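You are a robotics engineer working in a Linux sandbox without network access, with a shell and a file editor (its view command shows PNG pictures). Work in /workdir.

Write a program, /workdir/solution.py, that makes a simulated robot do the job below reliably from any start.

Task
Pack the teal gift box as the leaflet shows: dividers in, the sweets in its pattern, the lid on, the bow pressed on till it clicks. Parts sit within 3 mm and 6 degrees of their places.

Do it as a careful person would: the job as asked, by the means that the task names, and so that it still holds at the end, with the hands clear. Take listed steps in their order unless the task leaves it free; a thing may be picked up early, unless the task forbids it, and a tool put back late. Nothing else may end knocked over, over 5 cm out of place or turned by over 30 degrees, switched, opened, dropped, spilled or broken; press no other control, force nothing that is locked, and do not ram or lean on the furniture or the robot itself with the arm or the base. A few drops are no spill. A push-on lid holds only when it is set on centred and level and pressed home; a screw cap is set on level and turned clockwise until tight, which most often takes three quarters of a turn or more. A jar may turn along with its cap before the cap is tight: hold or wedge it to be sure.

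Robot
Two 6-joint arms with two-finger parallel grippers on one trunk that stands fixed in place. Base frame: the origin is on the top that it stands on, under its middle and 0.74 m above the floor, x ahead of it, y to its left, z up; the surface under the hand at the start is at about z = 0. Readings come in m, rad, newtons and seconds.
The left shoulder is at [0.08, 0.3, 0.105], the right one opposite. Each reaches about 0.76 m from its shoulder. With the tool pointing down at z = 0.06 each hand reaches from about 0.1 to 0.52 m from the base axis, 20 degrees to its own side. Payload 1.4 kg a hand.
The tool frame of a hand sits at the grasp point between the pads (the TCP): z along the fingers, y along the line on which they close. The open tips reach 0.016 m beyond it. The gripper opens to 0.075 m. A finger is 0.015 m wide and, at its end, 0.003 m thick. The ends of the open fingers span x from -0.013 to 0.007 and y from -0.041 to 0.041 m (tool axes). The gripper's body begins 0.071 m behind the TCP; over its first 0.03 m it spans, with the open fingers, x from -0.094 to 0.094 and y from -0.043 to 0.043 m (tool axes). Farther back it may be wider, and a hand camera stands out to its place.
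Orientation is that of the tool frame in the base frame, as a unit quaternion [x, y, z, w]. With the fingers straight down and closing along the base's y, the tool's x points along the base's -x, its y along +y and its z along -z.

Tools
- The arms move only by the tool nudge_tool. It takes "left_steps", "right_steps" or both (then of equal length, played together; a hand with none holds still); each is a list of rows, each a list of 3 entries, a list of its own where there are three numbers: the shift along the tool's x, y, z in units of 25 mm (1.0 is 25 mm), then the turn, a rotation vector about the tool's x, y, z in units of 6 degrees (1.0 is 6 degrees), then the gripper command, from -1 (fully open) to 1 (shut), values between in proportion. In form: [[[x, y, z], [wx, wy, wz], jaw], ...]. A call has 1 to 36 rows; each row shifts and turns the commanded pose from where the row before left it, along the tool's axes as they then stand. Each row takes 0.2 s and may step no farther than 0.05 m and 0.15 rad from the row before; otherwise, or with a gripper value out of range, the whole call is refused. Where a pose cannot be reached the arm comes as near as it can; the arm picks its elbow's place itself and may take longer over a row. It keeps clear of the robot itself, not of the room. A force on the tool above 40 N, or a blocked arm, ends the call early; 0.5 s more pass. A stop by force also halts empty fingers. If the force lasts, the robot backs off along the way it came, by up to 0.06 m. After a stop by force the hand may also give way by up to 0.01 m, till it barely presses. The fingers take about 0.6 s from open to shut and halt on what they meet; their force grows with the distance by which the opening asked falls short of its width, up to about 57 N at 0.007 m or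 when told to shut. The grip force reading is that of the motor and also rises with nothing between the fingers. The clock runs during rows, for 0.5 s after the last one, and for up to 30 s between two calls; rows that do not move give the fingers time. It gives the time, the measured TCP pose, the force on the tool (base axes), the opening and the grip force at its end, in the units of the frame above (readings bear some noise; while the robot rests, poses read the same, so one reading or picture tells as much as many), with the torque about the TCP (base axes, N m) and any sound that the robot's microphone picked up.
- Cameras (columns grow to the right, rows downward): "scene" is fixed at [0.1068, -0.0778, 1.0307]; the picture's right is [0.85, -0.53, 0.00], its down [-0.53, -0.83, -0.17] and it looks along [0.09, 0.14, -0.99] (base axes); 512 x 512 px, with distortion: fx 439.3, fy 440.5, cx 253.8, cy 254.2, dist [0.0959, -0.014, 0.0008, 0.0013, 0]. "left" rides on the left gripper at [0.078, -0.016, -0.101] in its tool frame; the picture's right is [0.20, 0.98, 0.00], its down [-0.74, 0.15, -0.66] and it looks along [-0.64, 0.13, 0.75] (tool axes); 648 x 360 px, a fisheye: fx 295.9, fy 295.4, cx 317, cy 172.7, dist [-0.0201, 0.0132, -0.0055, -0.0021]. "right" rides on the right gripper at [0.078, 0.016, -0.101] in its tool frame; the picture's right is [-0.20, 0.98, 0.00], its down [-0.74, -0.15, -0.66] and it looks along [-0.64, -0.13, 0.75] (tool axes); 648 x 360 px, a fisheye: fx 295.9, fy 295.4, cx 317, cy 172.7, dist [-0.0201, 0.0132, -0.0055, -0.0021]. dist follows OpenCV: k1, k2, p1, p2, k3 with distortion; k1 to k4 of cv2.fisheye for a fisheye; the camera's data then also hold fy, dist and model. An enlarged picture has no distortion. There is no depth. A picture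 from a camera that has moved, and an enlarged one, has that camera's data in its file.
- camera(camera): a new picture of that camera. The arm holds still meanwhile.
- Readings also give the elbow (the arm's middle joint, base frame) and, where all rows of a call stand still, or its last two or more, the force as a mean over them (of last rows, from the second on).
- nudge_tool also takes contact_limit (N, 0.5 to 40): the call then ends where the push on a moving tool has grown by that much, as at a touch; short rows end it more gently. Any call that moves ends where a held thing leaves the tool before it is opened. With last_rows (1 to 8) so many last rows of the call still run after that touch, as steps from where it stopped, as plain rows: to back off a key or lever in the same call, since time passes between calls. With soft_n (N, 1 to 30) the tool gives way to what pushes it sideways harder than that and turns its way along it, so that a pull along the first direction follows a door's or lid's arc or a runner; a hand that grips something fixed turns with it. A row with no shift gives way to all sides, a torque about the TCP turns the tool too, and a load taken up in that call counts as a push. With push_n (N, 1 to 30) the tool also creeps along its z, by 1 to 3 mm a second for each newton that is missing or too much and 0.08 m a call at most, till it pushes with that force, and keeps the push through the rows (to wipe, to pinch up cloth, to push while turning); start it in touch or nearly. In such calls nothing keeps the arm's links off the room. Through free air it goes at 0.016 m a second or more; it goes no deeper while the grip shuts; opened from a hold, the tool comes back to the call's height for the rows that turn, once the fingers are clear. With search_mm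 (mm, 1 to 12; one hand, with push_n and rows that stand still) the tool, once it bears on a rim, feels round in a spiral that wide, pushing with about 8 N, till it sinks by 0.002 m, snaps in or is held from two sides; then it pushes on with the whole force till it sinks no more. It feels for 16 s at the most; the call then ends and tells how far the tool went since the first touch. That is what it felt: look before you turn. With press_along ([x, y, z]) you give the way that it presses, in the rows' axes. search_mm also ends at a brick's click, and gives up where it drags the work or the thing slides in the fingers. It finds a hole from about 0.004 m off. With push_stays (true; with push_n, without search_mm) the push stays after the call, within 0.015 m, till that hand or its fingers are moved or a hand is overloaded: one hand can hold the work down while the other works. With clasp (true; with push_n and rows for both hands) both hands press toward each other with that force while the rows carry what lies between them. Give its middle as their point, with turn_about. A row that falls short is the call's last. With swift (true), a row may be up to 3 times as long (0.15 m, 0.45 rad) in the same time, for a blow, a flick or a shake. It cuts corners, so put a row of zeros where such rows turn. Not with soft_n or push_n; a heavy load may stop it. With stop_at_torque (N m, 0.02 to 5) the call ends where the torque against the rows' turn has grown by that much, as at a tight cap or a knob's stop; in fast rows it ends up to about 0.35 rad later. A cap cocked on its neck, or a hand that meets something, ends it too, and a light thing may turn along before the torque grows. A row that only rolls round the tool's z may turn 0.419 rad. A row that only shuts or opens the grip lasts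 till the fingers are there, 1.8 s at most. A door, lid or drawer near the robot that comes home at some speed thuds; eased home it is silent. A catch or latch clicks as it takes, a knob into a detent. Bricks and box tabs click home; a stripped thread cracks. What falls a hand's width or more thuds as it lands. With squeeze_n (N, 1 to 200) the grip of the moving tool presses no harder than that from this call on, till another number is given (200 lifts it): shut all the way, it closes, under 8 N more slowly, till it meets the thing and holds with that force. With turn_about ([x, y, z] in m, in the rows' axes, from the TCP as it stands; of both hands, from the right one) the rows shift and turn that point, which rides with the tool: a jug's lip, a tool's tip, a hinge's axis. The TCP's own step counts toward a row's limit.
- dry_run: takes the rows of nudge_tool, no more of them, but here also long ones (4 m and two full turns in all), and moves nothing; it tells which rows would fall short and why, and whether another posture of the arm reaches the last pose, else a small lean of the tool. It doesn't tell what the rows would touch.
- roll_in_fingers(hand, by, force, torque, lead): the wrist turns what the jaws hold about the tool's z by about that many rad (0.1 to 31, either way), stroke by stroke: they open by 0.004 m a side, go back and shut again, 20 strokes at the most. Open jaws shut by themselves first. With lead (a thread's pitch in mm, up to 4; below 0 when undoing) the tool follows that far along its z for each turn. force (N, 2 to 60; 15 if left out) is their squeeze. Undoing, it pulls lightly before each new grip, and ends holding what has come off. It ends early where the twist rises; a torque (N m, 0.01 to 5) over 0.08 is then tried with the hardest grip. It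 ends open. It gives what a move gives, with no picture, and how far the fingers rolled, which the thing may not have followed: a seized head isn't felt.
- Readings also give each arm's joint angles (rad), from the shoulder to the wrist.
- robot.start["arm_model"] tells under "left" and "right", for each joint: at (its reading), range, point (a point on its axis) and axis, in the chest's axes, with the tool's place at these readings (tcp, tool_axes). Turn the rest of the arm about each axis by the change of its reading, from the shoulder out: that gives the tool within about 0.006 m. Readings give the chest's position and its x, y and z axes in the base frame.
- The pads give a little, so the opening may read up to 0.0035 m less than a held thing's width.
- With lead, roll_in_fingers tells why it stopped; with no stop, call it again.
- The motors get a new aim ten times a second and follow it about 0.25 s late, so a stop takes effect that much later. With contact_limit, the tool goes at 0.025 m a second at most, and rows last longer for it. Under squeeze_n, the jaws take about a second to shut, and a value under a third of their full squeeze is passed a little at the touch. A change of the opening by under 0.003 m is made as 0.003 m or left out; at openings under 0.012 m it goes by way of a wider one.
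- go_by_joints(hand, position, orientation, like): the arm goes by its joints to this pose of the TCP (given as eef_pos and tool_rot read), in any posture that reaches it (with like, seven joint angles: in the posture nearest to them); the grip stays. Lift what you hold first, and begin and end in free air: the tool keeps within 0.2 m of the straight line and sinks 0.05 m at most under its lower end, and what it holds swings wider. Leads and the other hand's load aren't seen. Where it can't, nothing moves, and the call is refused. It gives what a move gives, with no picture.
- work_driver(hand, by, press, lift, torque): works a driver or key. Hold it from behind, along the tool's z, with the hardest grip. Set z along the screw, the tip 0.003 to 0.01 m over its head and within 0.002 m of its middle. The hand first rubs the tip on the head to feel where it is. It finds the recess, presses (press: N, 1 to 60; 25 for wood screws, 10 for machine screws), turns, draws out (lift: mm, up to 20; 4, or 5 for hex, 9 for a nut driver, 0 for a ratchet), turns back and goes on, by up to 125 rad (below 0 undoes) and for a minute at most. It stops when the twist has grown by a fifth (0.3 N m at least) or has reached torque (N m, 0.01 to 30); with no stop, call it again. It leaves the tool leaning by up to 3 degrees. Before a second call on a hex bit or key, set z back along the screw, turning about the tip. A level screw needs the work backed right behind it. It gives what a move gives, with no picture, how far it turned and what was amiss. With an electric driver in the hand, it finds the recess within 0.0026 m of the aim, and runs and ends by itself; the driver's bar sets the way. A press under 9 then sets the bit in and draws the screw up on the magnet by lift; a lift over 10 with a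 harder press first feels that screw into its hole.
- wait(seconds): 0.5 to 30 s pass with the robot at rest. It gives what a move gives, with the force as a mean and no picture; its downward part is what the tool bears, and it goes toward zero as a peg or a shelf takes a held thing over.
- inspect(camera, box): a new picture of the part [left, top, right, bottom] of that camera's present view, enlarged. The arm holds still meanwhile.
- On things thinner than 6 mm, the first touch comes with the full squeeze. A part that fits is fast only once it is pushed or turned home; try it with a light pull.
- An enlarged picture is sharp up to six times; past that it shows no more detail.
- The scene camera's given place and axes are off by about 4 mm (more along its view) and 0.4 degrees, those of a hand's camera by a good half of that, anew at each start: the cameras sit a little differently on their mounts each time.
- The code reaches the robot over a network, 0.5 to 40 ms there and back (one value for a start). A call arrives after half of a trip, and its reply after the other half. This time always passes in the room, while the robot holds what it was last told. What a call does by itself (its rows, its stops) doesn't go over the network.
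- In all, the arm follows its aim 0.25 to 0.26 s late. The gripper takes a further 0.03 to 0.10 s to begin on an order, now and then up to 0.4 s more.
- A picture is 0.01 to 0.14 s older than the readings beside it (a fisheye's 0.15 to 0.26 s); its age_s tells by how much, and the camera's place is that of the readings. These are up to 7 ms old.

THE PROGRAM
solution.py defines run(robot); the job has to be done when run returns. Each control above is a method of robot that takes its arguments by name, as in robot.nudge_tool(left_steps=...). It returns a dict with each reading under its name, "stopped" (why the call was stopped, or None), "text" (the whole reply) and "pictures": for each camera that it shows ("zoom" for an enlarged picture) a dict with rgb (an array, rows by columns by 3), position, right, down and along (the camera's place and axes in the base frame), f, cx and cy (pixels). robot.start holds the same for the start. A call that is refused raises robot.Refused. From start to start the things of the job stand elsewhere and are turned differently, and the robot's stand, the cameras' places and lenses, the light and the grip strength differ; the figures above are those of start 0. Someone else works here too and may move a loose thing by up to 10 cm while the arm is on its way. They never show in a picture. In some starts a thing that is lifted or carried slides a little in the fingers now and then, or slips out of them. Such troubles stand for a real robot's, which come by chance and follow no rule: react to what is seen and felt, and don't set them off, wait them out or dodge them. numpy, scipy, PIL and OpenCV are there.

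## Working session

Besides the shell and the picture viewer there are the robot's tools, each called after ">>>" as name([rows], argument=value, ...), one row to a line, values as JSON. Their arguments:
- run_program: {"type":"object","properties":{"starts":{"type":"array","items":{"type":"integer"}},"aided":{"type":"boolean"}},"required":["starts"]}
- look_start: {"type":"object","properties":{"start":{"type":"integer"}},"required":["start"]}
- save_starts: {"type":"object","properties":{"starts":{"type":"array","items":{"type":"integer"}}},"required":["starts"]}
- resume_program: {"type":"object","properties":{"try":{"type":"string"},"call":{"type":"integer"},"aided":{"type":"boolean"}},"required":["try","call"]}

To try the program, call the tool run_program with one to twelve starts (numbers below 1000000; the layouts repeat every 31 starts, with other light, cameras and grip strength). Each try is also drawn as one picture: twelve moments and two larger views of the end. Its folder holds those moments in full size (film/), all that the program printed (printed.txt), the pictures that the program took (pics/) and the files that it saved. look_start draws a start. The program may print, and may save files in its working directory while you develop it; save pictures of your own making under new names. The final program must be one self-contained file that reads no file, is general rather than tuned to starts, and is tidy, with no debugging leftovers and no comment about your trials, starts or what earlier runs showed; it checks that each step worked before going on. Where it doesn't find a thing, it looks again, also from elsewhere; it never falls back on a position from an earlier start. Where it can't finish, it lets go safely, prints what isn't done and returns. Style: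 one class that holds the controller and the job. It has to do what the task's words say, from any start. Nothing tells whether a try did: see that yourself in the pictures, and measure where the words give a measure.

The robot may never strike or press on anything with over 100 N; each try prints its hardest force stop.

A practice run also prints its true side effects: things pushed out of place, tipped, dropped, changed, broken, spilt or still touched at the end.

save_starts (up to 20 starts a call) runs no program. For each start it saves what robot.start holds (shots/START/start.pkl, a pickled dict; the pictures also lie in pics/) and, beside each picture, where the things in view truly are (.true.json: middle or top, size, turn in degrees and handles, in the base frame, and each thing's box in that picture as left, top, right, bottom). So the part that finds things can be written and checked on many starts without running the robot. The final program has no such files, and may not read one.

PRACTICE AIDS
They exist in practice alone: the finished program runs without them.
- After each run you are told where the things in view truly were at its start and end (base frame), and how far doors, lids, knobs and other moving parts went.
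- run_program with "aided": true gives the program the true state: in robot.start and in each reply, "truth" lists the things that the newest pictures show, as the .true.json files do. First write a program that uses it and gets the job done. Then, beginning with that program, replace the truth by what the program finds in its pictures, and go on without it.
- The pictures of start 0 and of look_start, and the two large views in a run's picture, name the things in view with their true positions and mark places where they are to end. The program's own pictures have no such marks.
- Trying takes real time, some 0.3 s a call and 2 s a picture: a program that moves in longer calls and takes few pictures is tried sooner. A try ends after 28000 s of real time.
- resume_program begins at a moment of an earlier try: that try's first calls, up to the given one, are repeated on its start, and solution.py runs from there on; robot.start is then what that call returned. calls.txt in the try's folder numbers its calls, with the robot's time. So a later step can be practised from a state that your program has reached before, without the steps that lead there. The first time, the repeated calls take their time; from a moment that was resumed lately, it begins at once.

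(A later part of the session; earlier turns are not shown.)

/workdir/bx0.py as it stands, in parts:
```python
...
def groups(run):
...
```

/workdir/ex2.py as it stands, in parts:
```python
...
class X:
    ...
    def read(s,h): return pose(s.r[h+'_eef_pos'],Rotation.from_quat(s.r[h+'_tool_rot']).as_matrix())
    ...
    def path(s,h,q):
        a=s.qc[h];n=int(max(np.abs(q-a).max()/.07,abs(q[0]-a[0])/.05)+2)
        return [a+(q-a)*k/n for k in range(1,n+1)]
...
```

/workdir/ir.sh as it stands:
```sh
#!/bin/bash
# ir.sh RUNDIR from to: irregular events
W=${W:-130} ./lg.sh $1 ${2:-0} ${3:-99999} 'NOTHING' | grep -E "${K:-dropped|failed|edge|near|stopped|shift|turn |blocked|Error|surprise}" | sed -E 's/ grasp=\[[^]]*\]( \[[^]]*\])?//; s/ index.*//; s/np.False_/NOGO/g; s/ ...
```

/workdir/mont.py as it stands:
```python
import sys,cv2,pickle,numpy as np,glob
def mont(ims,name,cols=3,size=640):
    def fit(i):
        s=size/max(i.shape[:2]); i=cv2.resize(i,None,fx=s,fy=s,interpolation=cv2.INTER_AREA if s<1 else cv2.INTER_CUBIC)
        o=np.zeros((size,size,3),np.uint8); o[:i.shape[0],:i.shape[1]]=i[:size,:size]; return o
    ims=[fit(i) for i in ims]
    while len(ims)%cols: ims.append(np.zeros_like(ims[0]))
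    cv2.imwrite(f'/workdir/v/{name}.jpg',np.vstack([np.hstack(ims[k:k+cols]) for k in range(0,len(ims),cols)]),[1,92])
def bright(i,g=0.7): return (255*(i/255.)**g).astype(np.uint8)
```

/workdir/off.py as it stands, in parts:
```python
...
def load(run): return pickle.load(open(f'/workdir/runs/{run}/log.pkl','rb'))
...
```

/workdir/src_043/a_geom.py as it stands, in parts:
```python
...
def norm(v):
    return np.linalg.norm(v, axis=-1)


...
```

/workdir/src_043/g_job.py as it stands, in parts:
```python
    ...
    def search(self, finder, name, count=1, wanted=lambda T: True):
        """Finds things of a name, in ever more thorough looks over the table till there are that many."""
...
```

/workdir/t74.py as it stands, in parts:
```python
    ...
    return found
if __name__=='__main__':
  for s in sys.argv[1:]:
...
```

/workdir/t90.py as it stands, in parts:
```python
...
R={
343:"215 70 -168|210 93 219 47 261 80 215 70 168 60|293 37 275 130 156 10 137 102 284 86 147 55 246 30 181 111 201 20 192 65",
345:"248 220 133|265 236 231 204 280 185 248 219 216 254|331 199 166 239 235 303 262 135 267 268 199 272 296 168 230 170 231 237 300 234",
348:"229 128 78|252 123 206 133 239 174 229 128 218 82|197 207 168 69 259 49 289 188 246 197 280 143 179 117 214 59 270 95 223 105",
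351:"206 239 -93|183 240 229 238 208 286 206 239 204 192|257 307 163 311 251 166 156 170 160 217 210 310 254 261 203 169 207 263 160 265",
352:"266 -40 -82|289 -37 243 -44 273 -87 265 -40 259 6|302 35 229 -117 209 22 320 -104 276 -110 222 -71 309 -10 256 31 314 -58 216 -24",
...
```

View /workdir/v/a.jpg

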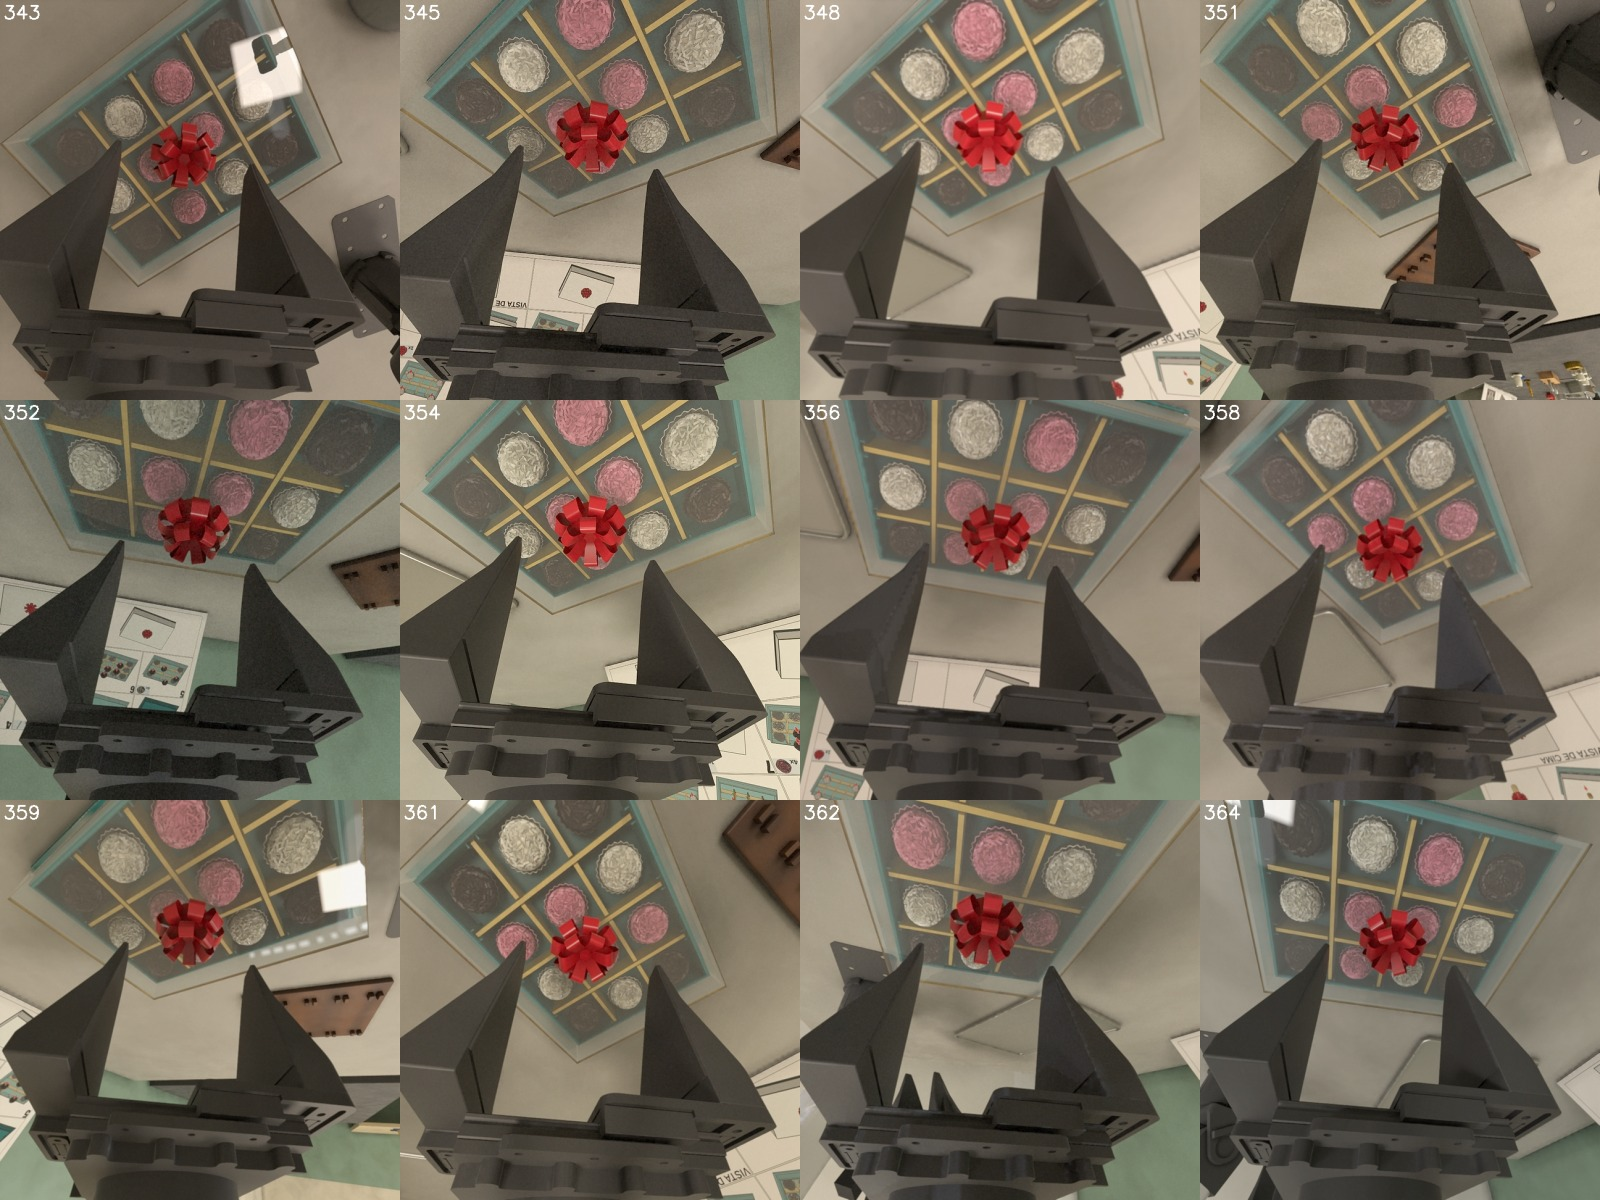

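```bash
cd /workdir && cat > t91.py <<'E'
exec(open('t90.py').read().split('def report')[0])
D=np.array([(0,23.5),(0,-23.5),(47,0),(0,0),(-47,0)]);C=np.array([(x,y) for y in(47,0,-47) for x in(-70.5,-23.5,23.5,70.5)])
rows=[]
for s,t in R.items():
    b,d,w=[np.array(x.split(),float) for x in t.split('|')];d=d.reshape(-1,2);w=w.reshape(-1,2)
    def M(q): a=np.radians(q[2]);return np.array([[np.cos(a),-np.sin(a)],[np.sin(a),np.cos(a)]])
    def loc(p,q): return (p-q[:2])@M(q)
    def near(p,S): i=np.linalg.norm(p[:,None]-S,axis=2).argmin(1);return p-S[i],i
    q=least_squares(lambda q:np.r_[(q-b),near(loc(d,q),D)[0].ravel()],b).x
    e,i=near(loc(w,q),C);E=e@M(q).T
    for k in range(10):
        foot=np.array([60,300*np.sign(w[k,1])]);u=w[k]-foot;u/=np.linalg.norm(u)
        r=C[i[k]]/np.linalg.norm(C[i[k]])
        rows.append((s,k,E[k]@u,E[k]@[-u[1],u[0]],*E[k],e[k]@r,e[k]@[-r[1],r[0]]))
    print(s,'mean',E.mean(0).round(1),'rot',np.mean([x[7] for x in rows[-10:]]).round(1))
A=np.array(rows)
for n,m in(('choc',A[:,1]<4),('coco',(A[:,1]>=4)&(A[:,1]<8)),('pink',A[:,1]>=8)):
    print(n,'mean',A[m,2:].mean(0).round(2),'sd',A[m,2:].std(0).round(2))
print(A[np.hypot(A[:,2],A[:,3])>1.95].round(1))
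E
python t91.py; grep -n '#dev' src/g_job.py | grep -i check; K='check' ./ir.sh 041_start310 | head -5;  grep ' check' runs/041_start310/log.txt | tail -16
```

```text
343 mean [0.2 0.2] rot -0.2
345 mean [ 0.3 -0.4] rot -0.2
348 mean [0.1 0.5] rot 0.1
351 mean [ 0.6 -0. ] rot 0.2
352 mean [-0.5 -0.3] rot -0.5
354 mean [-0.2 -0.1] rot -0.1
356 mean [-0.2 -0.4] rot 0.3
358 mean [ 0.5 -0.1] rot -0.6
359 mean [0.2 0.3] rot 0.5
361 mean [0.2 0.1] rot -0.3
362 mean [-0.2 -0.6] rot 0.1
364 mean [-0.2  0.5] rot -0.6
choc mean [-0.13 -0.14 -0.06 -0.27 -0.13 -0.12] sd [1.03 0.78 0.87 0.94 0.81 1.01]
coco mean [-0.06  0.39  0.23  0.29  0.26  0.01] sd [0.92 0.72 0.8  0.87 0.84 0.87]
pink mean [-0.11  0.07 -0.12 -0.12 -0.04 -0.3 ] sd [1.01 0.45 0.82 0.73 0.67 0.83]
[[ 3.48e+02  4.00e+00  1.60e+00  1.10e+00  2.00e+00  2.00e-01  6.00e-01
  -1.90e+00]
 [ 3.48e+02  5.00e+00 -1.10e+00  1.90e+00  2.00e-01  2.20e+00  7.00e-01
   2.10e+00]
 [ 3.48e+02  6.00e+00 -9.00e-01  1.90e+00  1.10e+00  1.80e+00 -1.50e+00
  -1.50e+00]
 [ 3.51e+02  4.00e+00  2.00e+00  8.00e-01  2.00e+00 -7.00e-01 -1.60e+00
   1.50e+00]
 [ 3.52e+02  3.00e+00 -2.50e+00  1.00e+00 -2.60e+00 -8.00e-01 -1.20e+00
  -2.40e+00]
 [ 3.52e+02  8.00e+00 -2.10e+00  3.00e-01 -1.80e+00 -1.30e+00 -1.30e+00
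  -1.70e+00]
 [ 3.56e+02  1.00e+00 -1.10e+00 -2.50e+00 -1.80e+00 -2.10e+00 -8.00e-01
   2.60e+00]
 [ 3.58e+02  1.00e+00 -2.50e+00  9.00e-01  5.00e-01  2.70e+00 -1.50e+00
  -2.20e+00]
 [ 3.58e+02  8.00e+00  1.60e+00 -1.20e+00 -3.00e-01 -2.00e+00  1.00e-01
  -2.00e+00]
 [ 3.59e+02  7.00e+00  1.80e+00  1.90e+00  1.90e+00  1.80e+00  2.10e+00
   1.50e+00]
 [ 3.64e+02  3.00e+00 -1.70e+00  1.00e+00  2.00e-01  1.90e+00  8.00e-01
  -1.80e+00]
 [ 3.64e+02  6.00e+00 -1.90e+00  4.00e-01 -4.00e-01  1.90e+00  3.00e-01
  -1.90e+00]]
719:                self.note("check", miss=miss[:3], tilt=tilt / DEG)  #dev
76 check
106 check
134 check
163 check
193 check
970 t1759 check miss=[ 0.7 -0.3  0.2] tilt=0.025
975 t1765 check miss=[ 1.1 -1.3  0.2] tilt=0.029
980 t1773 check miss=[-1.2  0.1  0.2] tilt=0.023
985 t1781 check miss=[-1.   0.2  0.3] tilt=0.021
990 t1788 check miss=[0.7 0.2 0.3] tilt=0.025
998 t1813 check miss=[-2.3  0.3  0.2] tilt=0.029
1002 t1820 check miss=[-2.3  0.5  0.5] tilt=0.027
1043 t1871 check miss=[1.2 1.  0.1] tilt=0.021
1050 t1894 check miss=[-2.3  0.5  0.2] tilt=0.027
1054 t1901 check miss=[-2.1  0.6  0.2] tilt=0.028
1059 t1909 check miss=[-0.7 -0.2  0. ] tilt=0.02
1067 t1933 check miss=[ 0.9 -1.3 -0.1] tilt=0.022
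1074 t1957 check miss=[ 0.3 -0.6  0.1] tilt=0.022
1079 t1965 check miss=[-0.3 -0.8  0.1] tilt=0.024
1119 t2031 check miss=[-0.4 -0.4  0.5] tilt=0.239
1152 t2101 check miss=[-0.   0.3  0.9] tilt=0.169
```

```bash
cd /workdir && cat ev.py; ls runs | tr '\n' ' ' | tail -c 1500; sed -n 60,222p src/b_fit.py; grep -n 'SWEET\b' -A3 src/d_parts.py
```

```text
import pickle,sys,glob,numpy as np
for d in sorted(glob.glob('/workdir/runs/%s_start*'%sys.argv[1]),key=lambda d:int(d.split('start')[1])):
    calls=pickle.load(open(d+'/log.pkl','rb'))[0]
    T=[c[2]['truth'] for c in calls if 'truth' in c[2] and any('box' in t['name'] for t in c[2]['truth'])]
    tr=max(T[-12:][::-1],key=len);b=[t for t in tr if 'box' in t['name']][0];a=np.radians(b['yaw']);R=np.array([[np.cos(a),np.sin(a)],[-np.sin(a),np.cos(a)]])
    out=[]
    for t in tr:
        e=R@(np.array(t['centre'][:2])-b['centre'][:2])*1e3
        if 'sweet' in t['name']: out.append(np.hypot((e[0])%47-23.5,(e[1]+23.5)%47-23.5) if abs(e[0])<95 and abs(e[1])<72 else 99)
    print(d.split('start')[1],'%d:'%len(out),' '.join('%.1f'%x for x in sorted(out)[::-1][:4]),end=' | ')
print()
rt55 020_start61 021_start31 021_start38 021_start46 021_start55 022_start46 023_start62 023_start63 023_start64 023_start66 023_start72 023_start74 023_start76 023_start80 024_start101 024_start102 024_start104 024_start62 024_start63 024_start64 024_start74 024_start76 024_start80 024_start96 024_start98 024_start99 025_start96 026_start63 027_start96 029_start96 030_start106 030_start109 030_start110 030_start112 030_start113 030_start114 031_start121 031_start126 031_start138 031_start142 031_start143 031_start144 031_start145 031_start148 032_start112 032_start114 032_start116 032_start118 033_start105 033_start112 033_start114 033_start119 033_start120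 033_start122 033_start149 033_start152 034_start151 034_start156 034_start158 034_start160 035_start182 035_start201 035_start203 035_start204 035_start206 035_start208 035_start209 035_start211 035_start213 035_start215 036_start201 036_start33 036_start38 037_start201 037_start38 037_start41 037_start53 038_start41 039_start203 039_start211 039_start38 039_start41 039_start46 039_start62 040_start46 040_start62 041_start310 041_start311 041_start313 041_start315 041_start316 041_start318 041_start319 041_start322 041_start324 041_start326 041_start329 041_start332 042_start101 042_start208 042_start313 042_start316 042_start318 042_start322 042_start326 042_start332 043_start343 043_start345 043_start348 043_start351 043_start352 043_start354 043_start356 043_start358 043_start359 043_start361 043_start362 043_start364             contrast = contrast - 0.8 * grey * (contrast * grey).sum(1, keepdims=True)
        share = ((rgb - outside[:, None]) * contrast[:, None]).sum(2)
        share /= np.maximum(((inside - outside) * contrast).sum(1), 1)[:, None]
        offset = offset + np.clip(0.5 * np.clip(share, -0.1, 1.1).sum(1) - 2.75, -1.5, 1.5)
    good = ends.any(1) & in_view(picture, pixels + normals * offset[:, None], 3)
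    return np.where(good, offset, np.nan)


def find_borders(picture, pixels, normals, reach):
    """Like find_edges for a thing of any colour: the nearest sharp step with a smooth outside."""
    steps = np.arange(-reach - 1.5, reach + 8.1, 0.5)
    spots = pixels[:, None] + normals[:, None] * steps[:, None]
    along = normals[:, None, ::-1] * (1, -1)
    shade = np.log(sum(sample(tint(picture, "rgb"), spots + k * along) for k in (-1, 0, 1)) + 60)
    slope = norm(shade[:, 4:] - shade[:, :-4])
    peak = slope[:, 1:-13]
    outside = np.max([slope[:, 7 + k:slope.shape[1] - 7 + k] for k in range(8)], axis=0)
    ends = (peak > 0.07) & (peak >= slope[:, :-14]) & (peak > slope[:, 2:-12]) & (outside < 0.4 * peak)
    bend = np.minimum(slope[:, :-14] - 2 * peak + slope[:, 2:-12], -1e-6)
    middle = steps[3:-15] + np.where(ends, 0.25 * (slope[:, :-14] - slope[:, 2:-12]) / bend, 0)
    best = np.where(ends, np.abs(middle), 1e6).argmin(1)
    return np.where(ends.any(1), middle[np.arange(len(best)), best], np.nan)


def find_lines(picture, pixels, normals, reach):
    """Like find_edges for the middle of the nearest thin line that is yellower than both its sides."""
    steps = np.arange(-reach - 4.5, reach + 4.6, 0.5)
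    spots = pixels[:, None] + normals[:, None] * steps[:, None]
    along = normals[:, None, ::-1] * (1, -1)
    profile = np.mean([sample(tint(picture, "trim"), spots + k * along) for k in range(-4, 5, 2)], axis=0)
    profile = ndimage.gaussian_filter1d(profile, 1.2, axis=1)
    peak, before, after = profile[:, 9:-9], profile[:, 8:-10], profile[:, 10:-8]
    sides = np.maximum(*(np.minimum(profile[:, k:k - 18], profile[:, k + 2:k - 16]) for k in (1, 15)))
    lines = (peak - sides > 0.012) & (peak >= before) & (peak > after)
    middle = steps[9:-9] + np.where(lines, 0.25 * (before - after) / np.minimum(before - 2 * peak + after, -1e-9), 0)
    best = np.where(lines, np.abs(middle), 1e6).argmin(1)
    return np.where(lines.any(1), middle[np.arange(len(best)), best], np.nan)


def plain_lines(lines, eye):
    """Those of a lid's lines that are not seen from straight above, where they all but vanish."""
    def shows(corners):
        across, way = np.ptp(corners[:, :2], axis=0).argmin(), eye - corners.mean(0)
        return abs(way[across]) > 0.18 * way[2]

    return [line for line in lines if shows(line["corners"])] or lines


def spread(shift, turn):
    """Covariance of a pose from its deviations in mm and degrees (one or three of each)."""
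    return np.diag(np.r_[np.ones(3) * shift * MM, np.ones(3) * turn * DEG] ** 2)


def step_of(T):
    return np.r_[T[:3, 3], rotvec(T)]


def stepped(T, step):
    return T @ pose(step[:3], step[3:])


def pixel_slopes(picture, T, points, normals):
    """How far each point moves along its normal for each small step of the pose T."""
    base = project(picture, apply(T, points))
    moves = [project(picture, apply(stepped(T, 1e-5 * e), points)) - base for e in np.eye(6)]
    return np.stack([(m * normals).sum(1) for m in moves], 1) / 1e-5


def fit_outline(pictures, solids, colour, guess, covariance, blockers=()):
    """Pose of solids in the frame of a camera, from the edges of their colour in its pictures."""
    start = search_outline(pictures[0], solids, colour, guess, covariance, blockers)[1]
    fit = refine_outline(pictures, solids, colour, guess, covariance, blockers, start)
    if fit.share < 0.8:
        other = refine_outline(pictures, solids, colour, guess, covariance, blockers, guess)
        return other if other.share > fit.share + 0.05 else fit
    return fit


def refine_outline(pictures, solids, colour, guess, covariance, blockers, T):
    """Draws the pose T to the nearest edges. Distances are in pixels of the first picture, the widest."""
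    slender = np.ptp(corners_of(solids)[:, 1]) < 5 * MM
    prior = np.linalg.inv(covariance)
    information, share, count = np.zeros((6, 6)), 0.0, 0
    grain = 2.5 if colour == "rough" else 1.0
    for reach in grain * np.array([8, 5, 3, 2]):
        if slender and reach == 3:
            ahead, deviation = (inv(T) @ guess)[0, 3], covariance[0, 0] ** 0.5
            T = search_lengthwise(pictures[0], solids, colour, T, ahead, deviation, blockers)
        found, expected = [], 0
        for picture in pictures:
            zoom = picture["f"] / pictures[0]["f"]
            points, normals = outline(picture, T, solids, blockers, 4.0 * zoom ** 0.5)
            if len(points) < 3:
                continue
            pixels = project(picture, apply(T, points))
            offset = find_edges(picture, colour, pixels, normals, reach * zoom)
            good = np.isfinite(offset)
            expected += len(points)
            aims = pixels[good] + normals[good] * offset[good, None]
            found.append((picture, points[good], normals[good], aims, zoom ** 0.5))
        if sum(len(f[1]) for f in found) < 6:
            return SimpleNamespace(pose=guess, share=0.0, count=0, information=np.zeros((6, 6)))
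        for scale in np.array([0.6, 0.4, 0.25, 0.2]) * reach:
            slopes = np.concatenate([pixel_slopes(p, T, x, n) / z for p, x, n, _, z in found])
            miss = np.concatenate([((a - project(p, apply(T, x))) * n).sum(1) / z for p, x, n, a, z in found])
            weight = 1 / (1 + (miss / scale) ** 2) ** 2 / (0.6 + 0.5 * scale) ** 2
            information = slopes.T @ (slopes * weight[:, None])
            pull = slopes.T @ (weight * miss) - prior @ step_of(inv(guess) @ T)
            T = stepped(T, np.linalg.solve(information + prior, pull))
        count = int((np.abs(miss) < grain).sum())
        share = count / expected
    return SimpleNamespace(pose=T, share=share, count=count, information=information)


def search_outline(picture, solids, colour, guess, covariance, blockers=(), tries=3000):
    """The score and pose, among those that the covariance allows, whose outline suits the picture best."""
    random = np.random.default_rng(1)
    shade, inward, outward = tint(picture, colour), 1.5, 1.5
    if colour == "trim":
        shade, inward, outward = 4 * shade, 0, 4
    elif colour not in ("dark", "rough"):
        shade = np.clip(shade, -0.1, 0.1) * 2
    root, centre, T, score = np.linalg.cholesky(covariance), np.zeros(6), guess, np.zeros(1)
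    for width, blur in ((1.0, 2.0), (0.5, 1.5), (0.25, 1.0), (0.1, 0.7)):
        points, normals = outline(picture, T, solids, blockers, 6.0)
        if len(points) < 6:
            break
        keep = random.permutation(len(points))[:120]
        points, normals = points[keep], normals[keep]
        base = project(picture, apply(T, points))
        slopes = np.stack([project(picture, apply(stepped(T, 1e-5 * e), points)) - base for e in np.eye(6)])
        draws = random.normal(size=(tries, 6)) * width * random.uniform(0.3, 1.3, (tries, 1))
        draws[0] = 0
        pixels = base + np.tensordot(draws @ root.T, slopes / 1e-5, 1)
        soft = cv2.GaussianBlur(shade, (0, 0), blur)
        drop = sample(soft, pixels - inward * blur * normals) - sample(soft, pixels + outward * blur * normals)
        score = (np.clip(drop, -0.1, 0.3) * in_view(picture, pixels)).mean(1)
        score -= 0.001 * ((draws + centre) ** 2).sum(1)
        centre = centre + draws[np.argmax(score)]
        T = stepped(guess, root @ centre)
    return score.max(), T


def search_lengthwise(picture, solids, colour, T, expected, deviation, blockers):
    """The pose T of a thin plate, slid along its x to where it covers most of its colour.

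    Seen along its length, such a plate shows too little of its ends for the edges to tell that.
    """
    reach = min(3 * deviation + MM, 0.03)
    half, thickness, height = corners_of(solids).max(0)
    grid = np.meshgrid(np.arange(-half - reach, half + reach, 0.7 * MM) + expected,
                       np.array([-0.6, 0.6]) * thickness, np.linspace(0.1, 0.95, 6) * height)
    points = apply(T, np.stack(grid, -1).reshape(-1, 3))
    points = points[in_view(picture, project(picture, points), 2)]
    points = points[first_hit(blockers, np.zeros(3), unit(points)) > norm(points)]
    shade = tint(picture, colour)
    ground = cv2.morphologyEx(cv2.GaussianBlur(shade, (0, 0), 2.5), cv2.MORPH_OPEN, np.ones((71, 71), np.uint8))
    worth = np.clip(sample(shade - np.maximum(ground, -0.17), project(picture, points)) / 0.04 - 2, -1, 1)
    shifts = np.linspace(-reach, reach, 2 * int(reach / (0.7 * MM)) + 1)
    eye, ways = inv(T)[:3, 3], unit(points) @ T[:3, :3]
    scores = [worth[np.isfinite(first_hit(solids, eye - (expected + shift, 0, 0), ways))].sum() for shift in shifts]
    search_lengthwise.last = (shifts, np.array(scores))  #dev
    return T @ pose((expected + shifts[np.argmax(scores - 3 * (shifts / deviation) ** 2)], 0, 0))
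57:SWEET = [lathe([(14.7 * np.cos(a), 14.9 + 14.5 * np.sin(a)) for a in np.radians([-20, 0, 18, 36, 54, 70, 85])]),
58-         lathe([(12.35, 0.0), (16.7, 12.0)])]
59-STUD = [lathe([(9, 38.1), (9, 52), (7.55, 54.2)], 12)]
60-LID_LINES = wire_frame(100.2, 76.85, 37.3) + wire_frame(100.15, 76.65, 2.0)
```

```bash
cd /workdir && sed -n 706,724p src/g_job.py; cat > t92.py <<'E'
import pickle,glob,numpy as np,os
rows=[]
for d in sorted(glob.glob('runs/03[0-9]_start*')):
    if not os.path.exists(d+'/log.pkl'): continue
    calls,notes,_=pickle.load(open(d+'/log.pkl','rb'))
    if 'truth' not in calls[0][2] and 'truth' not in calls[min(5,len(calls)-1)][2]: print(d,'unaided');continue
    ch=[(n,k) for n,t,k in notes if t=='check']
    print(d,len(ch),list(ch[0][1]) if ch else '', [t for t in calls[5][2].get('truth',[])][:1] if 'x' not in dir() else '');x=1
E
timeout 300 python t92.py 2>&1 | cut -c1-330 | tail -50
```

```text
            if attempt or kind.slender:
                self.view_part(hand, self.estimate("box") @ place, roll)
            else:
                self.go(hand, self.tool(hand))
            wide = self.wide_picture(hand)
            if not self.sight_box(hand, wide):
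                self.locate_box()
                continue
            if sits is None:
                self.assume("part", self.estimate("box") @ left_at, (1 + 3 * attempt) * kind.lands_within)
            if self.sight_part(hand, wide):
                miss = step_of(inv(self.estimate("box") @ place) @ self.estimate("part")) / MM
                tilt = np.arccos(min(1.0, self.estimate("part")[2, 2]))
                self.note("check", miss=miss[:3], tilt=tilt / DEG)  #dev
                if norm(miss[:2]) < kind.leeway[0] and abs(miss[2]) + kind.radius * tilt < kind.leeway[1]:
                    return True
                if sits is False:
                    break
                sits = False
runs/030_start113 20 ['miss', 'tilt', 'box'] 
runs/030_start114 1 ['miss', 'tilt', 'box'] 
runs/031_start121 0  
runs/031_start126 0  
runs/031_start138 0  
runs/031_start142 0  
runs/031_start143 0  
runs/031_start144 0  
runs/031_start145 0  
runs/031_start148 0  
runs/032_start112 4 ['miss', 'tilt', 'box'] 
runs/032_start114 8 ['miss', 'tilt', 'box'] 
runs/032_start116 50 ['miss', 'tilt', 'box'] 
runs/032_start118 7 ['miss', 'tilt', 'box'] 
runs/033_start105 31 ['miss', 'tilt', 'box'] 
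runs/033_start112 19 ['miss', 'tilt', 'box'] 
runs/033_start114 21 ['miss', 'tilt', 'box'] 
runs/033_start119 19 ['miss', 'tilt', 'box'] 
runs/033_start120 22 ['miss', 'tilt', 'box'] 
runs/033_start122 19 ['miss', 'tilt', 'box'] 
runs/033_start149 22 ['miss', 'tilt', 'box'] 
runs/033_start152 19 ['miss', 'tilt', 'box'] 
runs/034_start151 19 ['miss', 'tilt', 'box'] 
runs/034_start156 8 ['miss', 'tilt', 'box'] 
runs/034_start158 9 ['miss', 'tilt', 'box'] 
runs/034_start160 20 ['miss', 'tilt', 'box'] 
runs/035_start182 21 ['miss', 'tilt', 'box'] 
runs/035_start201 4 ['miss', 'tilt', 'box'] 
runs/035_start203 23 ['miss', 'tilt', 'box'] 
runs/035_start204 42 ['miss', 'tilt', 'box'] 
runs/035_start206 24 ['miss', 'tilt', 'box'] 
runs/035_start208 25 ['miss', 'tilt', 'box'] 
runs/035_start209 36 ['miss', 'tilt', 'box'] 
runs/035_start211 23 ['miss', 'tilt', 'box'] 
runs/035_start213 21 ['miss', 'tilt', 'box'] 
runs/035_start215 22 ['miss', 'tilt', 'box'] 
runs/036_start201 4 ['miss', 'tilt', 'box'] 
runs/036_start33 9 ['miss', 'tilt', 'box'] 
runs/036_start38 3 ['miss', 'tilt', 'box'] 
runs/037_start201 4 ['miss', 'tilt', 'box'] 
runs/037_start38 3 ['miss', 'tilt', 'box'] 
runs/037_start41 4 ['miss', 'tilt', 'box'] 
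runs/037_start53 3 ['miss', 'tilt', 'box'] 
runs/038_start41 0  
runs/039_start203 33 ['miss', 'tilt', 'box'] 
runs/039_start211 44 ['miss', 'tilt', 'box'] 
runs/039_start38 33 ['miss', 'tilt', 'box'] 
runs/039_start41 31 ['miss', 'tilt', 'box'] 
runs/039_start46 4 ['miss', 'tilt', 'box'] 
runs/039_start62 32 ['miss', 'tilt', 'box'] 
```

```bash
cd /workdir && cat dev.py | head -60; cat > t92.py <<'E'
import pickle,glob,numpy as np,os
np.set_printoptions(suppress=True,linewidth=150)
rows=[]
for d in sorted(glob.glob('runs/03[3-9]_start*')):
    if not os.path.exists(d+'/log.pkl'): continue
    calls,notes,_=pickle.load(open(d+'/log.pkl','rb'))
    if not any('truth' in c[2] for c in calls[:20]): continue
    ch=[(n,k) for n,t,k in notes if t=='check']
    if len(ch)>15: print(d,len(ch)); last=(calls,ch)
calls,ch=last
n,k=ch[8];print(n,k);print(calls[n][2].get('truth'))
E
timeout 300 python t92.py 2>&1 | cut -c1-900 | tail -50
```

```text
import pickle,time,traceback
np.set_printoptions(precision=1,suppress=True,linewidth=200)
NOTES=[];LOG=[]
class Rec:
    def __init__(s,robot):
        s._r=robot;s.start=robot.start;s.Refused=robot.Refused;s.calls=[];s.truth={};s._keep('start',{},robot.start)
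    def _keep(s,name,k,r):
        t=r.get('text','')
        if 'heard' in t: LOG.append('%d SOUND %s'%(len(s.calls),r.get('heard','?? '+t[t.index('heard'):][:40])))
        d={a:b for a,b in r.items() if a!='pictures'}
        for c,p in r.get('pictures',{}).items(): p['id']='%03d_%s'%(len(s.calls),c)
        d['pictures']={c:{a:b for a,b in p.items() if a!='rgb'} for c,p in r.get('pictures',{}).items()}
        s.calls.append((name,k,d));s.last=r
    def __getattr__(s,name):
        f=getattr(s._r,name)
        def g(**k):
            r=f(**k);s._keep(name,k,r);return r
        return g
def _note(self,tag,**k):
    n=len(self.robot.calls)-1;line=''
    if 'pictures' in k: k['pictures']=[p['id'] for p in k['pictures']]
    if tag=='fit':
        f=k['fit'];d=step_of(inv(k['guess'])@f['pose'])
        line='%s %s share %.2f n %d d %s %s sd %s'%(k['colour'],k['pictures'][0],f['share'],f['count'],d[:3]*1e3,d[3:]/DEG,np.sqrt(np.diag(k['prior']))[:3]*1e3)
        k['solids']=[s['corners'].astype(np.float32) for s in k['solids']];k['blockers']=[s['corners'].astype(np.float32) for s in k['blockers']]
    else: line=' '.join('%s=%s'%(a,('%s %s'%(b[:3,3]*1e3,rotvec(b)/DEG) if getattr(b,'shape',0)==(4,4) else round(float(b),3) if isinstance(b,(float,np.floating)) else b)) for a,b in k.items())
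    k['box']=self.estimate('box') if 'box' in self.anchors else None
    if tag=='check' and 'truth' in self.robot.last:
        tr=self.robot.last['truth'];b=[t for t in tr if 'box' in t['name']]
        if b:
            B=flat(*b[0]['centre'][:2],b[0]['yaw']*DEG)
            if abs(wrap(yaw_of(B)-yaw_of(k['box'])))>2: B=B@flat(0,0,np.pi)
            e=apply(inv(k['box']),self.estimate('part')[:3,3]);L=[apply(inv(B),t['centre']) for t in tr if self.kind.name in t['name']]
            if L: line+=' est %s true %s'%(e*1e3,min(L,key=lambda x:norm(x-e))*1e3)
    NOTES.append((n,tag,k));LOG.append('%d t%.0f %s %s'%(n,self.reading['t'],tag,line))
GiftBoxPacker.note=_note
def run(robot):
    rec=Rec(robot);t=time.time();p=None
    try:
        if 'RESUME' in globals():
            rec.start=pickle.load(open('/workdir/shots/%d/start.pkl'%RESUME,'rb'));p=GiftBoxPacker(rec);p.reading=rec.wait(seconds=.5)
            for h in HANDS: p.rebase(h);p.set_jaw(h,p.opening(h));p.arms[h].aside=abs(p.reading[h+'_eef_pos'][1])>.36 and p.reading[h+'_eef_pos'][0]<.2
        p=p or GiftBoxPacker(rec);(experiment if 'experiment' in globals() else GiftBoxPacker.pack)(p)
    except Exception: print(traceback.format_exc()[-120:]);LOG.append(traceback.format_exc())
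    if type(robot).__name__!='Fake':
        pickle.dump((rec.calls,NOTES,p and p.state),open('log.pkl','wb'));open('log.txt','w').write('\n'.join(LOG)+'\n')
    print('real %.0f s cpu %.0f'%(time.time()-t,time.process_time()))
    return p
runs/033_start105 31
runs/033_start112 19
runs/033_start114 21
runs/033_start119 19
runs/033_start120 22
runs/033_start122 19
runs/033_start149 22
runs/033_start152 19
runs/034_start151 19
runs/034_start160 20
runs/035_start182 21
runs/035_start203 23
runs/035_start204 42
runs/035_start206 24
runs/035_start208 25
runs/035_start209 36
runs/035_start211 23
runs/035_start213 21
runs/035_start215 22
runs/039_start203 33
runs/039_start211 44
runs/039_start38 33
runs/039_start41 31
runs/039_start62 32
623 {'miss': array([ 0.25491267, -0.50060491, -0.07074748]), 'tilt': np.float64(0.01153018772959604), 'box': array([[ 0.16233368, -0.98673591,  0.00016537,  0.15654172],
       [ 0.98673592,  0.16233367, -0.00008771,  0.06936427],
       [ 0.0000597 ,  0.00017741,  0.99999998, -0.00019068],
       [ 0.        ,  0.        ,  0.        ,  1.        ]])}
[{'name': 'teal gift box', 'centre': [0.161, 0.071, 0.013], 'size': [0.203, 0.156, 0.026], 'yaw': 81.0, 'tilt': 0, 'foot_top_z': [0.0, 0.026]}, {'name': 'long divider', 'centre': [0.184, 0.067, 0.014], 'size': [0.184, 0.003, 0.018], 'yaw': 81.0, 'tilt': 0, 'foot_top_z': [0.005, 0.023]}, {'name': 'long divider', 'centre': [0.137, 0.074, 0.014], 'size': [0.184, 0.003, 0.018], 'yaw': 81.0, 'tilt': 0, 'foot_top_z': [0.005, 0.023]}, {'name': 'short divider', 'centre': [0.161, 0.07, 0.014], 'size': [0.137, 0.003, 0.018], 'yaw': 171.0, 'tilt': 0, 'foot_top_z': [0.005, 0.023]}, {'name': 'short divider', 'centre': [0.168, 0.117, 0.014], 'size': [0.137, 0.003, 0.018], 'yaw': -9.0, 'tilt': 0, 'foot_top_z':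 [0.005, 0.023]}, {'name': 'short divider', 'centre': [0.154, 0.024, 0.014], 'size': [0.137, 0.003, 0.018], 'yaw': 172.0, 'tilt': 0, 'foot_top_z': [0.005, 0.023]}, {'name': 'chocolate sweet', 'cen
```

```bash
cd /workdir && cat > t93.py <<'E'
import glob,re,numpy as np
np.set_printoptions(suppress=True,linewidth=150,precision=2)
E=[];prev=[]
for f in sorted(glob.glob('runs/03[3-9]_start*/log.txt')):
    for l in open(f):
        m=re.search(r'check miss=\[(.*?)\].* est \[(.*?)\] true \[(.*?)\]',l)
        if m:
            a,e,t=(np.array(x.split(),float) for x in m.groups())
            if abs(t[2]-20)<1.5 and abs(e[2]-5)<2.5 and np.linalg.norm((e-t)[:2])<8:
                c=np.array([(e[0])%47-23.5,(e[1]+23.5)%47-23.5]);ct=c+(t-e)[:2]
                E.append((*c,*ct))
E=np.array(E);d=E[:,2:]-E[:,:2];print(len(E),'err sd',d.std(0),'mean',d.mean(0),'max',np.sort(np.linalg.norm(d,axis=1))[-6:])
m=np.linalg.norm(E[:,:2],axis=1);t=np.linalg.norm(E[:,2:],axis=1)
for lo,hi in((0,.6),(.6,1.2),(1.2,1.5),(1.5,1.8),(1.8,2.2),(2.2,9)):
    k=(m>=lo)&(m<hi);print(lo,hi,k.sum(),'meas',m[k].mean().round(2),'true',t[k].mean().round(2),np.sort(t[k])[-4:])
E
python t93.py; python - <<'E'
import glob,re,numpy as np,pickle
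np.set_printoptions(suppress=True,linewidth=170,precision=1)
for d in sorted(glob.glob('/workdir/runs/041_start*')):
    L=[l for l in open(d+'/log.txt') if re.search(' (check|plan|grip) ',l)]
    out=''
    for l in L:
        if ' plan ' in l: out+=' |'+re.search('kind=(..)',l)[1]
        elif ' grip ' in l: out+=' g'
        else: out+=' %.1f'%np.linalg.norm(np.array(re.search(r'miss=\[(.*?)\]',l)[1].split(),float)[:2])
    print(d[-3:],out[out.index('|ch'):].replace('|ch g','|').replace('|co g','|').replace('|pi g','|'))
E
```

```text
386 err sd [0.67 0.65] mean [ 0.03 -0.08] max [1.99 2.01 2.06 2.28 5.94 5.99]
0 0.6 63 meas 0.4 true 0.84 [1.86 2.02 2.06 2.56]
0.6 1.2 113 meas 0.87 true 1.0 [2.18 2.42 2.51 2.58]
1.2 1.5 60 meas 1.36 true 1.38 [2.2  2.4  2.42 2.56]
1.5 1.8 41 meas 1.6 true 1.51 [1.98 2.05 2.41 2.48]
1.8 2.2 49 meas 2.0 true 1.9 [2.69 3.12 3.2  3.2 ]
2.2 9 60 meas 3.14 true 2.91 [5.81 5.81 6.36 6.36]
310 | 0.4 | 0.3 | 1.3 | 0.3 |co | 2.9 3.2 | 2.6 3.2 | 2.2 2.2 | 1.7 | g 1.9 | 2.2 2.8 | 0.6 | 2.3 2.8 | 0.7 | 1.1 |pi | 2.3 2.5 | 2.8 3.0 | 1.9 | 2.2 2.2 | 0.7 | 2.2 2.2 0.8 1.7 1.2 1.0 0.7 2.3 2.4 | 1.6 2.4 2.2 0.7 1.6 0.7 0.9 |li g 0.6 |bo g 0.3
311 | 1.3 | 1.2 | 2.0 | 0.7 | 0.8 | 1.9 | 0.5 | 2.1 | 2.4 2.6 | 0.7 | 0.3 | 1.6 | 0.1 0.3 0.6 0.4 0.6 1.3 0.7 2.5 2.5 | 1.1 0.9 1.5 2.5 2.5 | 0.8 2.2 2.1 |li g 0.4 |bo g 0.8
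313 | 2.6 1.2 | 0.2 | 0.5 | 0.9 | 1.4 | 1.4 | 1.9 | 0.9 | 1.8 | | | |pi | 0.2 | 1.7 | 0.6 0.8 1.9 0.4 1.7 0.8 2.0 1.8 1.8 0.8 0.9 0.5 2.2 |li g 0.4 |bo g 0.6
315 | 1.7 | 0.8 | 0.6 | 0.2 | 0.3 | 0.9 | 0.4 | 1.6 | | g g g g g 0.8 | 1.1 | 1.4 | 1.1 1.0 1.5 1.1 0.6 1.1 0.4 0.5 0.9 0.7 0.7 0.7 1.4 |li g 1.1 |bo g 0.2
316 |ch | 1.5 | 0.2 | g g 1.4 |ch | 1.1 | 2.1 | 1.2 | 0.4 | 1.1 | 2.1 | | g g 2.6 2.4 | 1.5 | 1.9 |pi | 0.5 0.7 1.9 1.2 1.6 0.9 0.4 1.3 2.2 1.9 0.9 0.4 0.5 2.2 2.1 |li g 0.9 |bo g 0.4
318 | 0.4 | 2.4 1.8 | 0.6 | 0.5 | 1.5 | g 1.4 | 1.5 | 2.2 1.8 | 0.9 | 0.5 | 2.1 | 2.0 2.0 1.7 0.9 0.4 1.9 1.8 1.1 1.7 0.9 1.0 2.0 0.5 |li g 0.5 |bo |bo |bo g 0.9
319 | 0.8 | 1.8 | 1.8 | 0.5 | 0.4 |co | 0.9 | 1.6 | 1.1 | 0.4 | 0.8 | 1.6 | 0.7 0.6 1.0 1.3 0.8 0.5 1.5 1.2 0.9 0.6 1.8 2.0 0.8 |li g 1.0 |bo g 0.4
322 |ch | 0.9 | 1.3 |ch | 0.5 | 0.4 | 0.6 | 1.6 | 1.1 | 2.5 2.1 | 2.1 |pi | 0.8 | 3.2 3.5 | 0.5 | 1.3 1.1 0.7 0.6 2.4 1.8 1.6 1.2 1.5 1.2 0.7 0.6 1.4 1.2 |li g 0.5 |bo g |bo g |bo g |bo g 0.3
324 | 0.5 | 0.8 | 1.1 | 0.4 | 1.2 | 2.6 2.6 | 2.0 | 1.3 | 0.7 | 1.4 | 1.3 | 1.6 | 2.1 2.1 1.6 1.6 0.8 0.6 1.2 1.6 1.2 0.1 0.9 1.1 0.4 |li g 0.7 |bo g 0.6
326 |ch | 1.5 | 0.4 | 0.6 | g 0.9 | 0.5 | 1.0 | 0.7 | 1.9 | 0.5 | 1.1 | 0.7 | 0.3 0.2 1.0 1.1 1.4 1.6 0.9 1.1 0.9 0.6 0.8 0.8 1.0 |li g 0.6 |bo g 0.1
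329 | 0.1 | 1.5 | 0.3 | 0.7 | 0.5 | 2.1 | 0.9 | 0.8 | 0.6 | 1.2 | 1.3 | 0.6 0.3 1.0 1.2 0.7 0.9 1.1 1.9 0.7 0.9 0.4 1.6 0.2 |li g 0.5 |bo g 0.9
332 |ch | 0.8 | 0.9 | 2.7 2.9 | 1.9 | 0.4 | 0.8 | 1.1 | 0.2 |co | 1.9 | 2.7 2.7 | 0.8 | 0.8 | 1.7 | 1.3 2.1 1.8 0.8 1.0 1.8 0.2 0.8 1.2 0.4 1.9 1.4 0.5 |li g 0.4 |bo g 1.2
```

```bash
cd /workdir && cat runs/043_start359/pics/100_zoom.json 2>/dev/null | head -c 400; python - <<'E'
import glob,json,itertools
for d in sorted(glob.glob('/workdir/runs/043_start*')):
    fs=sorted(glob.glob(d+'/pics/*.json'),key=lambda f:int(f.split('/')[-1].split('_')[0]))
    out=[]
    for f in fs[3:]:
        p=json.load(open(f));n=int(f.split('/')[-1].split('_')[0])
        if p['position'][2]>0.6:
            if out and n-out[-1][1]<8: out[-1][1]=n;out[-1][2]+=1
            else: out.append([n,n,1])
    print(d[-3:],' '.join('%d(%d)'%(a,c) for a,b,c in out))
E
```

```text
343 4(8) 47(8)
345 4(8) 46(13)
348 4(8) 48(15)
351 4(8) 46(8) 571(7)
352 4(9) 49(9) 247(8) 652(8)
354 4(8) 47(8) 210(7)
356 4(8) 46(8)
358 4(8) 47(8)
359 4(8) 46(15) 163(14)
361 4(8) 47(8) 833(8)
362 4(8) 48(8) 312(7)
364 4(8) 47(8) 663(7)
```

```bash
cd /workdir && cat > t94.py <<'E'
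from mont import *
import cv2,glob,sys
def before(run,ev,k=6,size=266,name='a'):
    ims=[]
    for s,n in ev:
        fs=sorted(glob.glob(f'runs/{run}_start{s}/pics/*.png'),key=lambda f:int(f.split('/')[-1].split('_')[0]))
        for f in [f for f in fs if int(f.split('/')[-1].split('_')[0])<n][-k:]:
            im=bright(cv2.imread(f));im=cv2.resize(im,None,fx=400/max(im.shape[:2]),fy=400/max(im.shape[:2]));cv2.putText(im,'%d %s'%(s,f.split('/')[-1][:4]),(5,30),0,1,(0,255,255),2);ims.append(im)
    mont(ims,name,k,size)
if __name__=='__main__':
    before('043',[(351,571),(352,247),(352,652),(354,210)],name='a')
    before('043',[(359,163),(361,833),(362,312),(364,663)],name='b')
E
python t94.py
```

```text
(no output)
```

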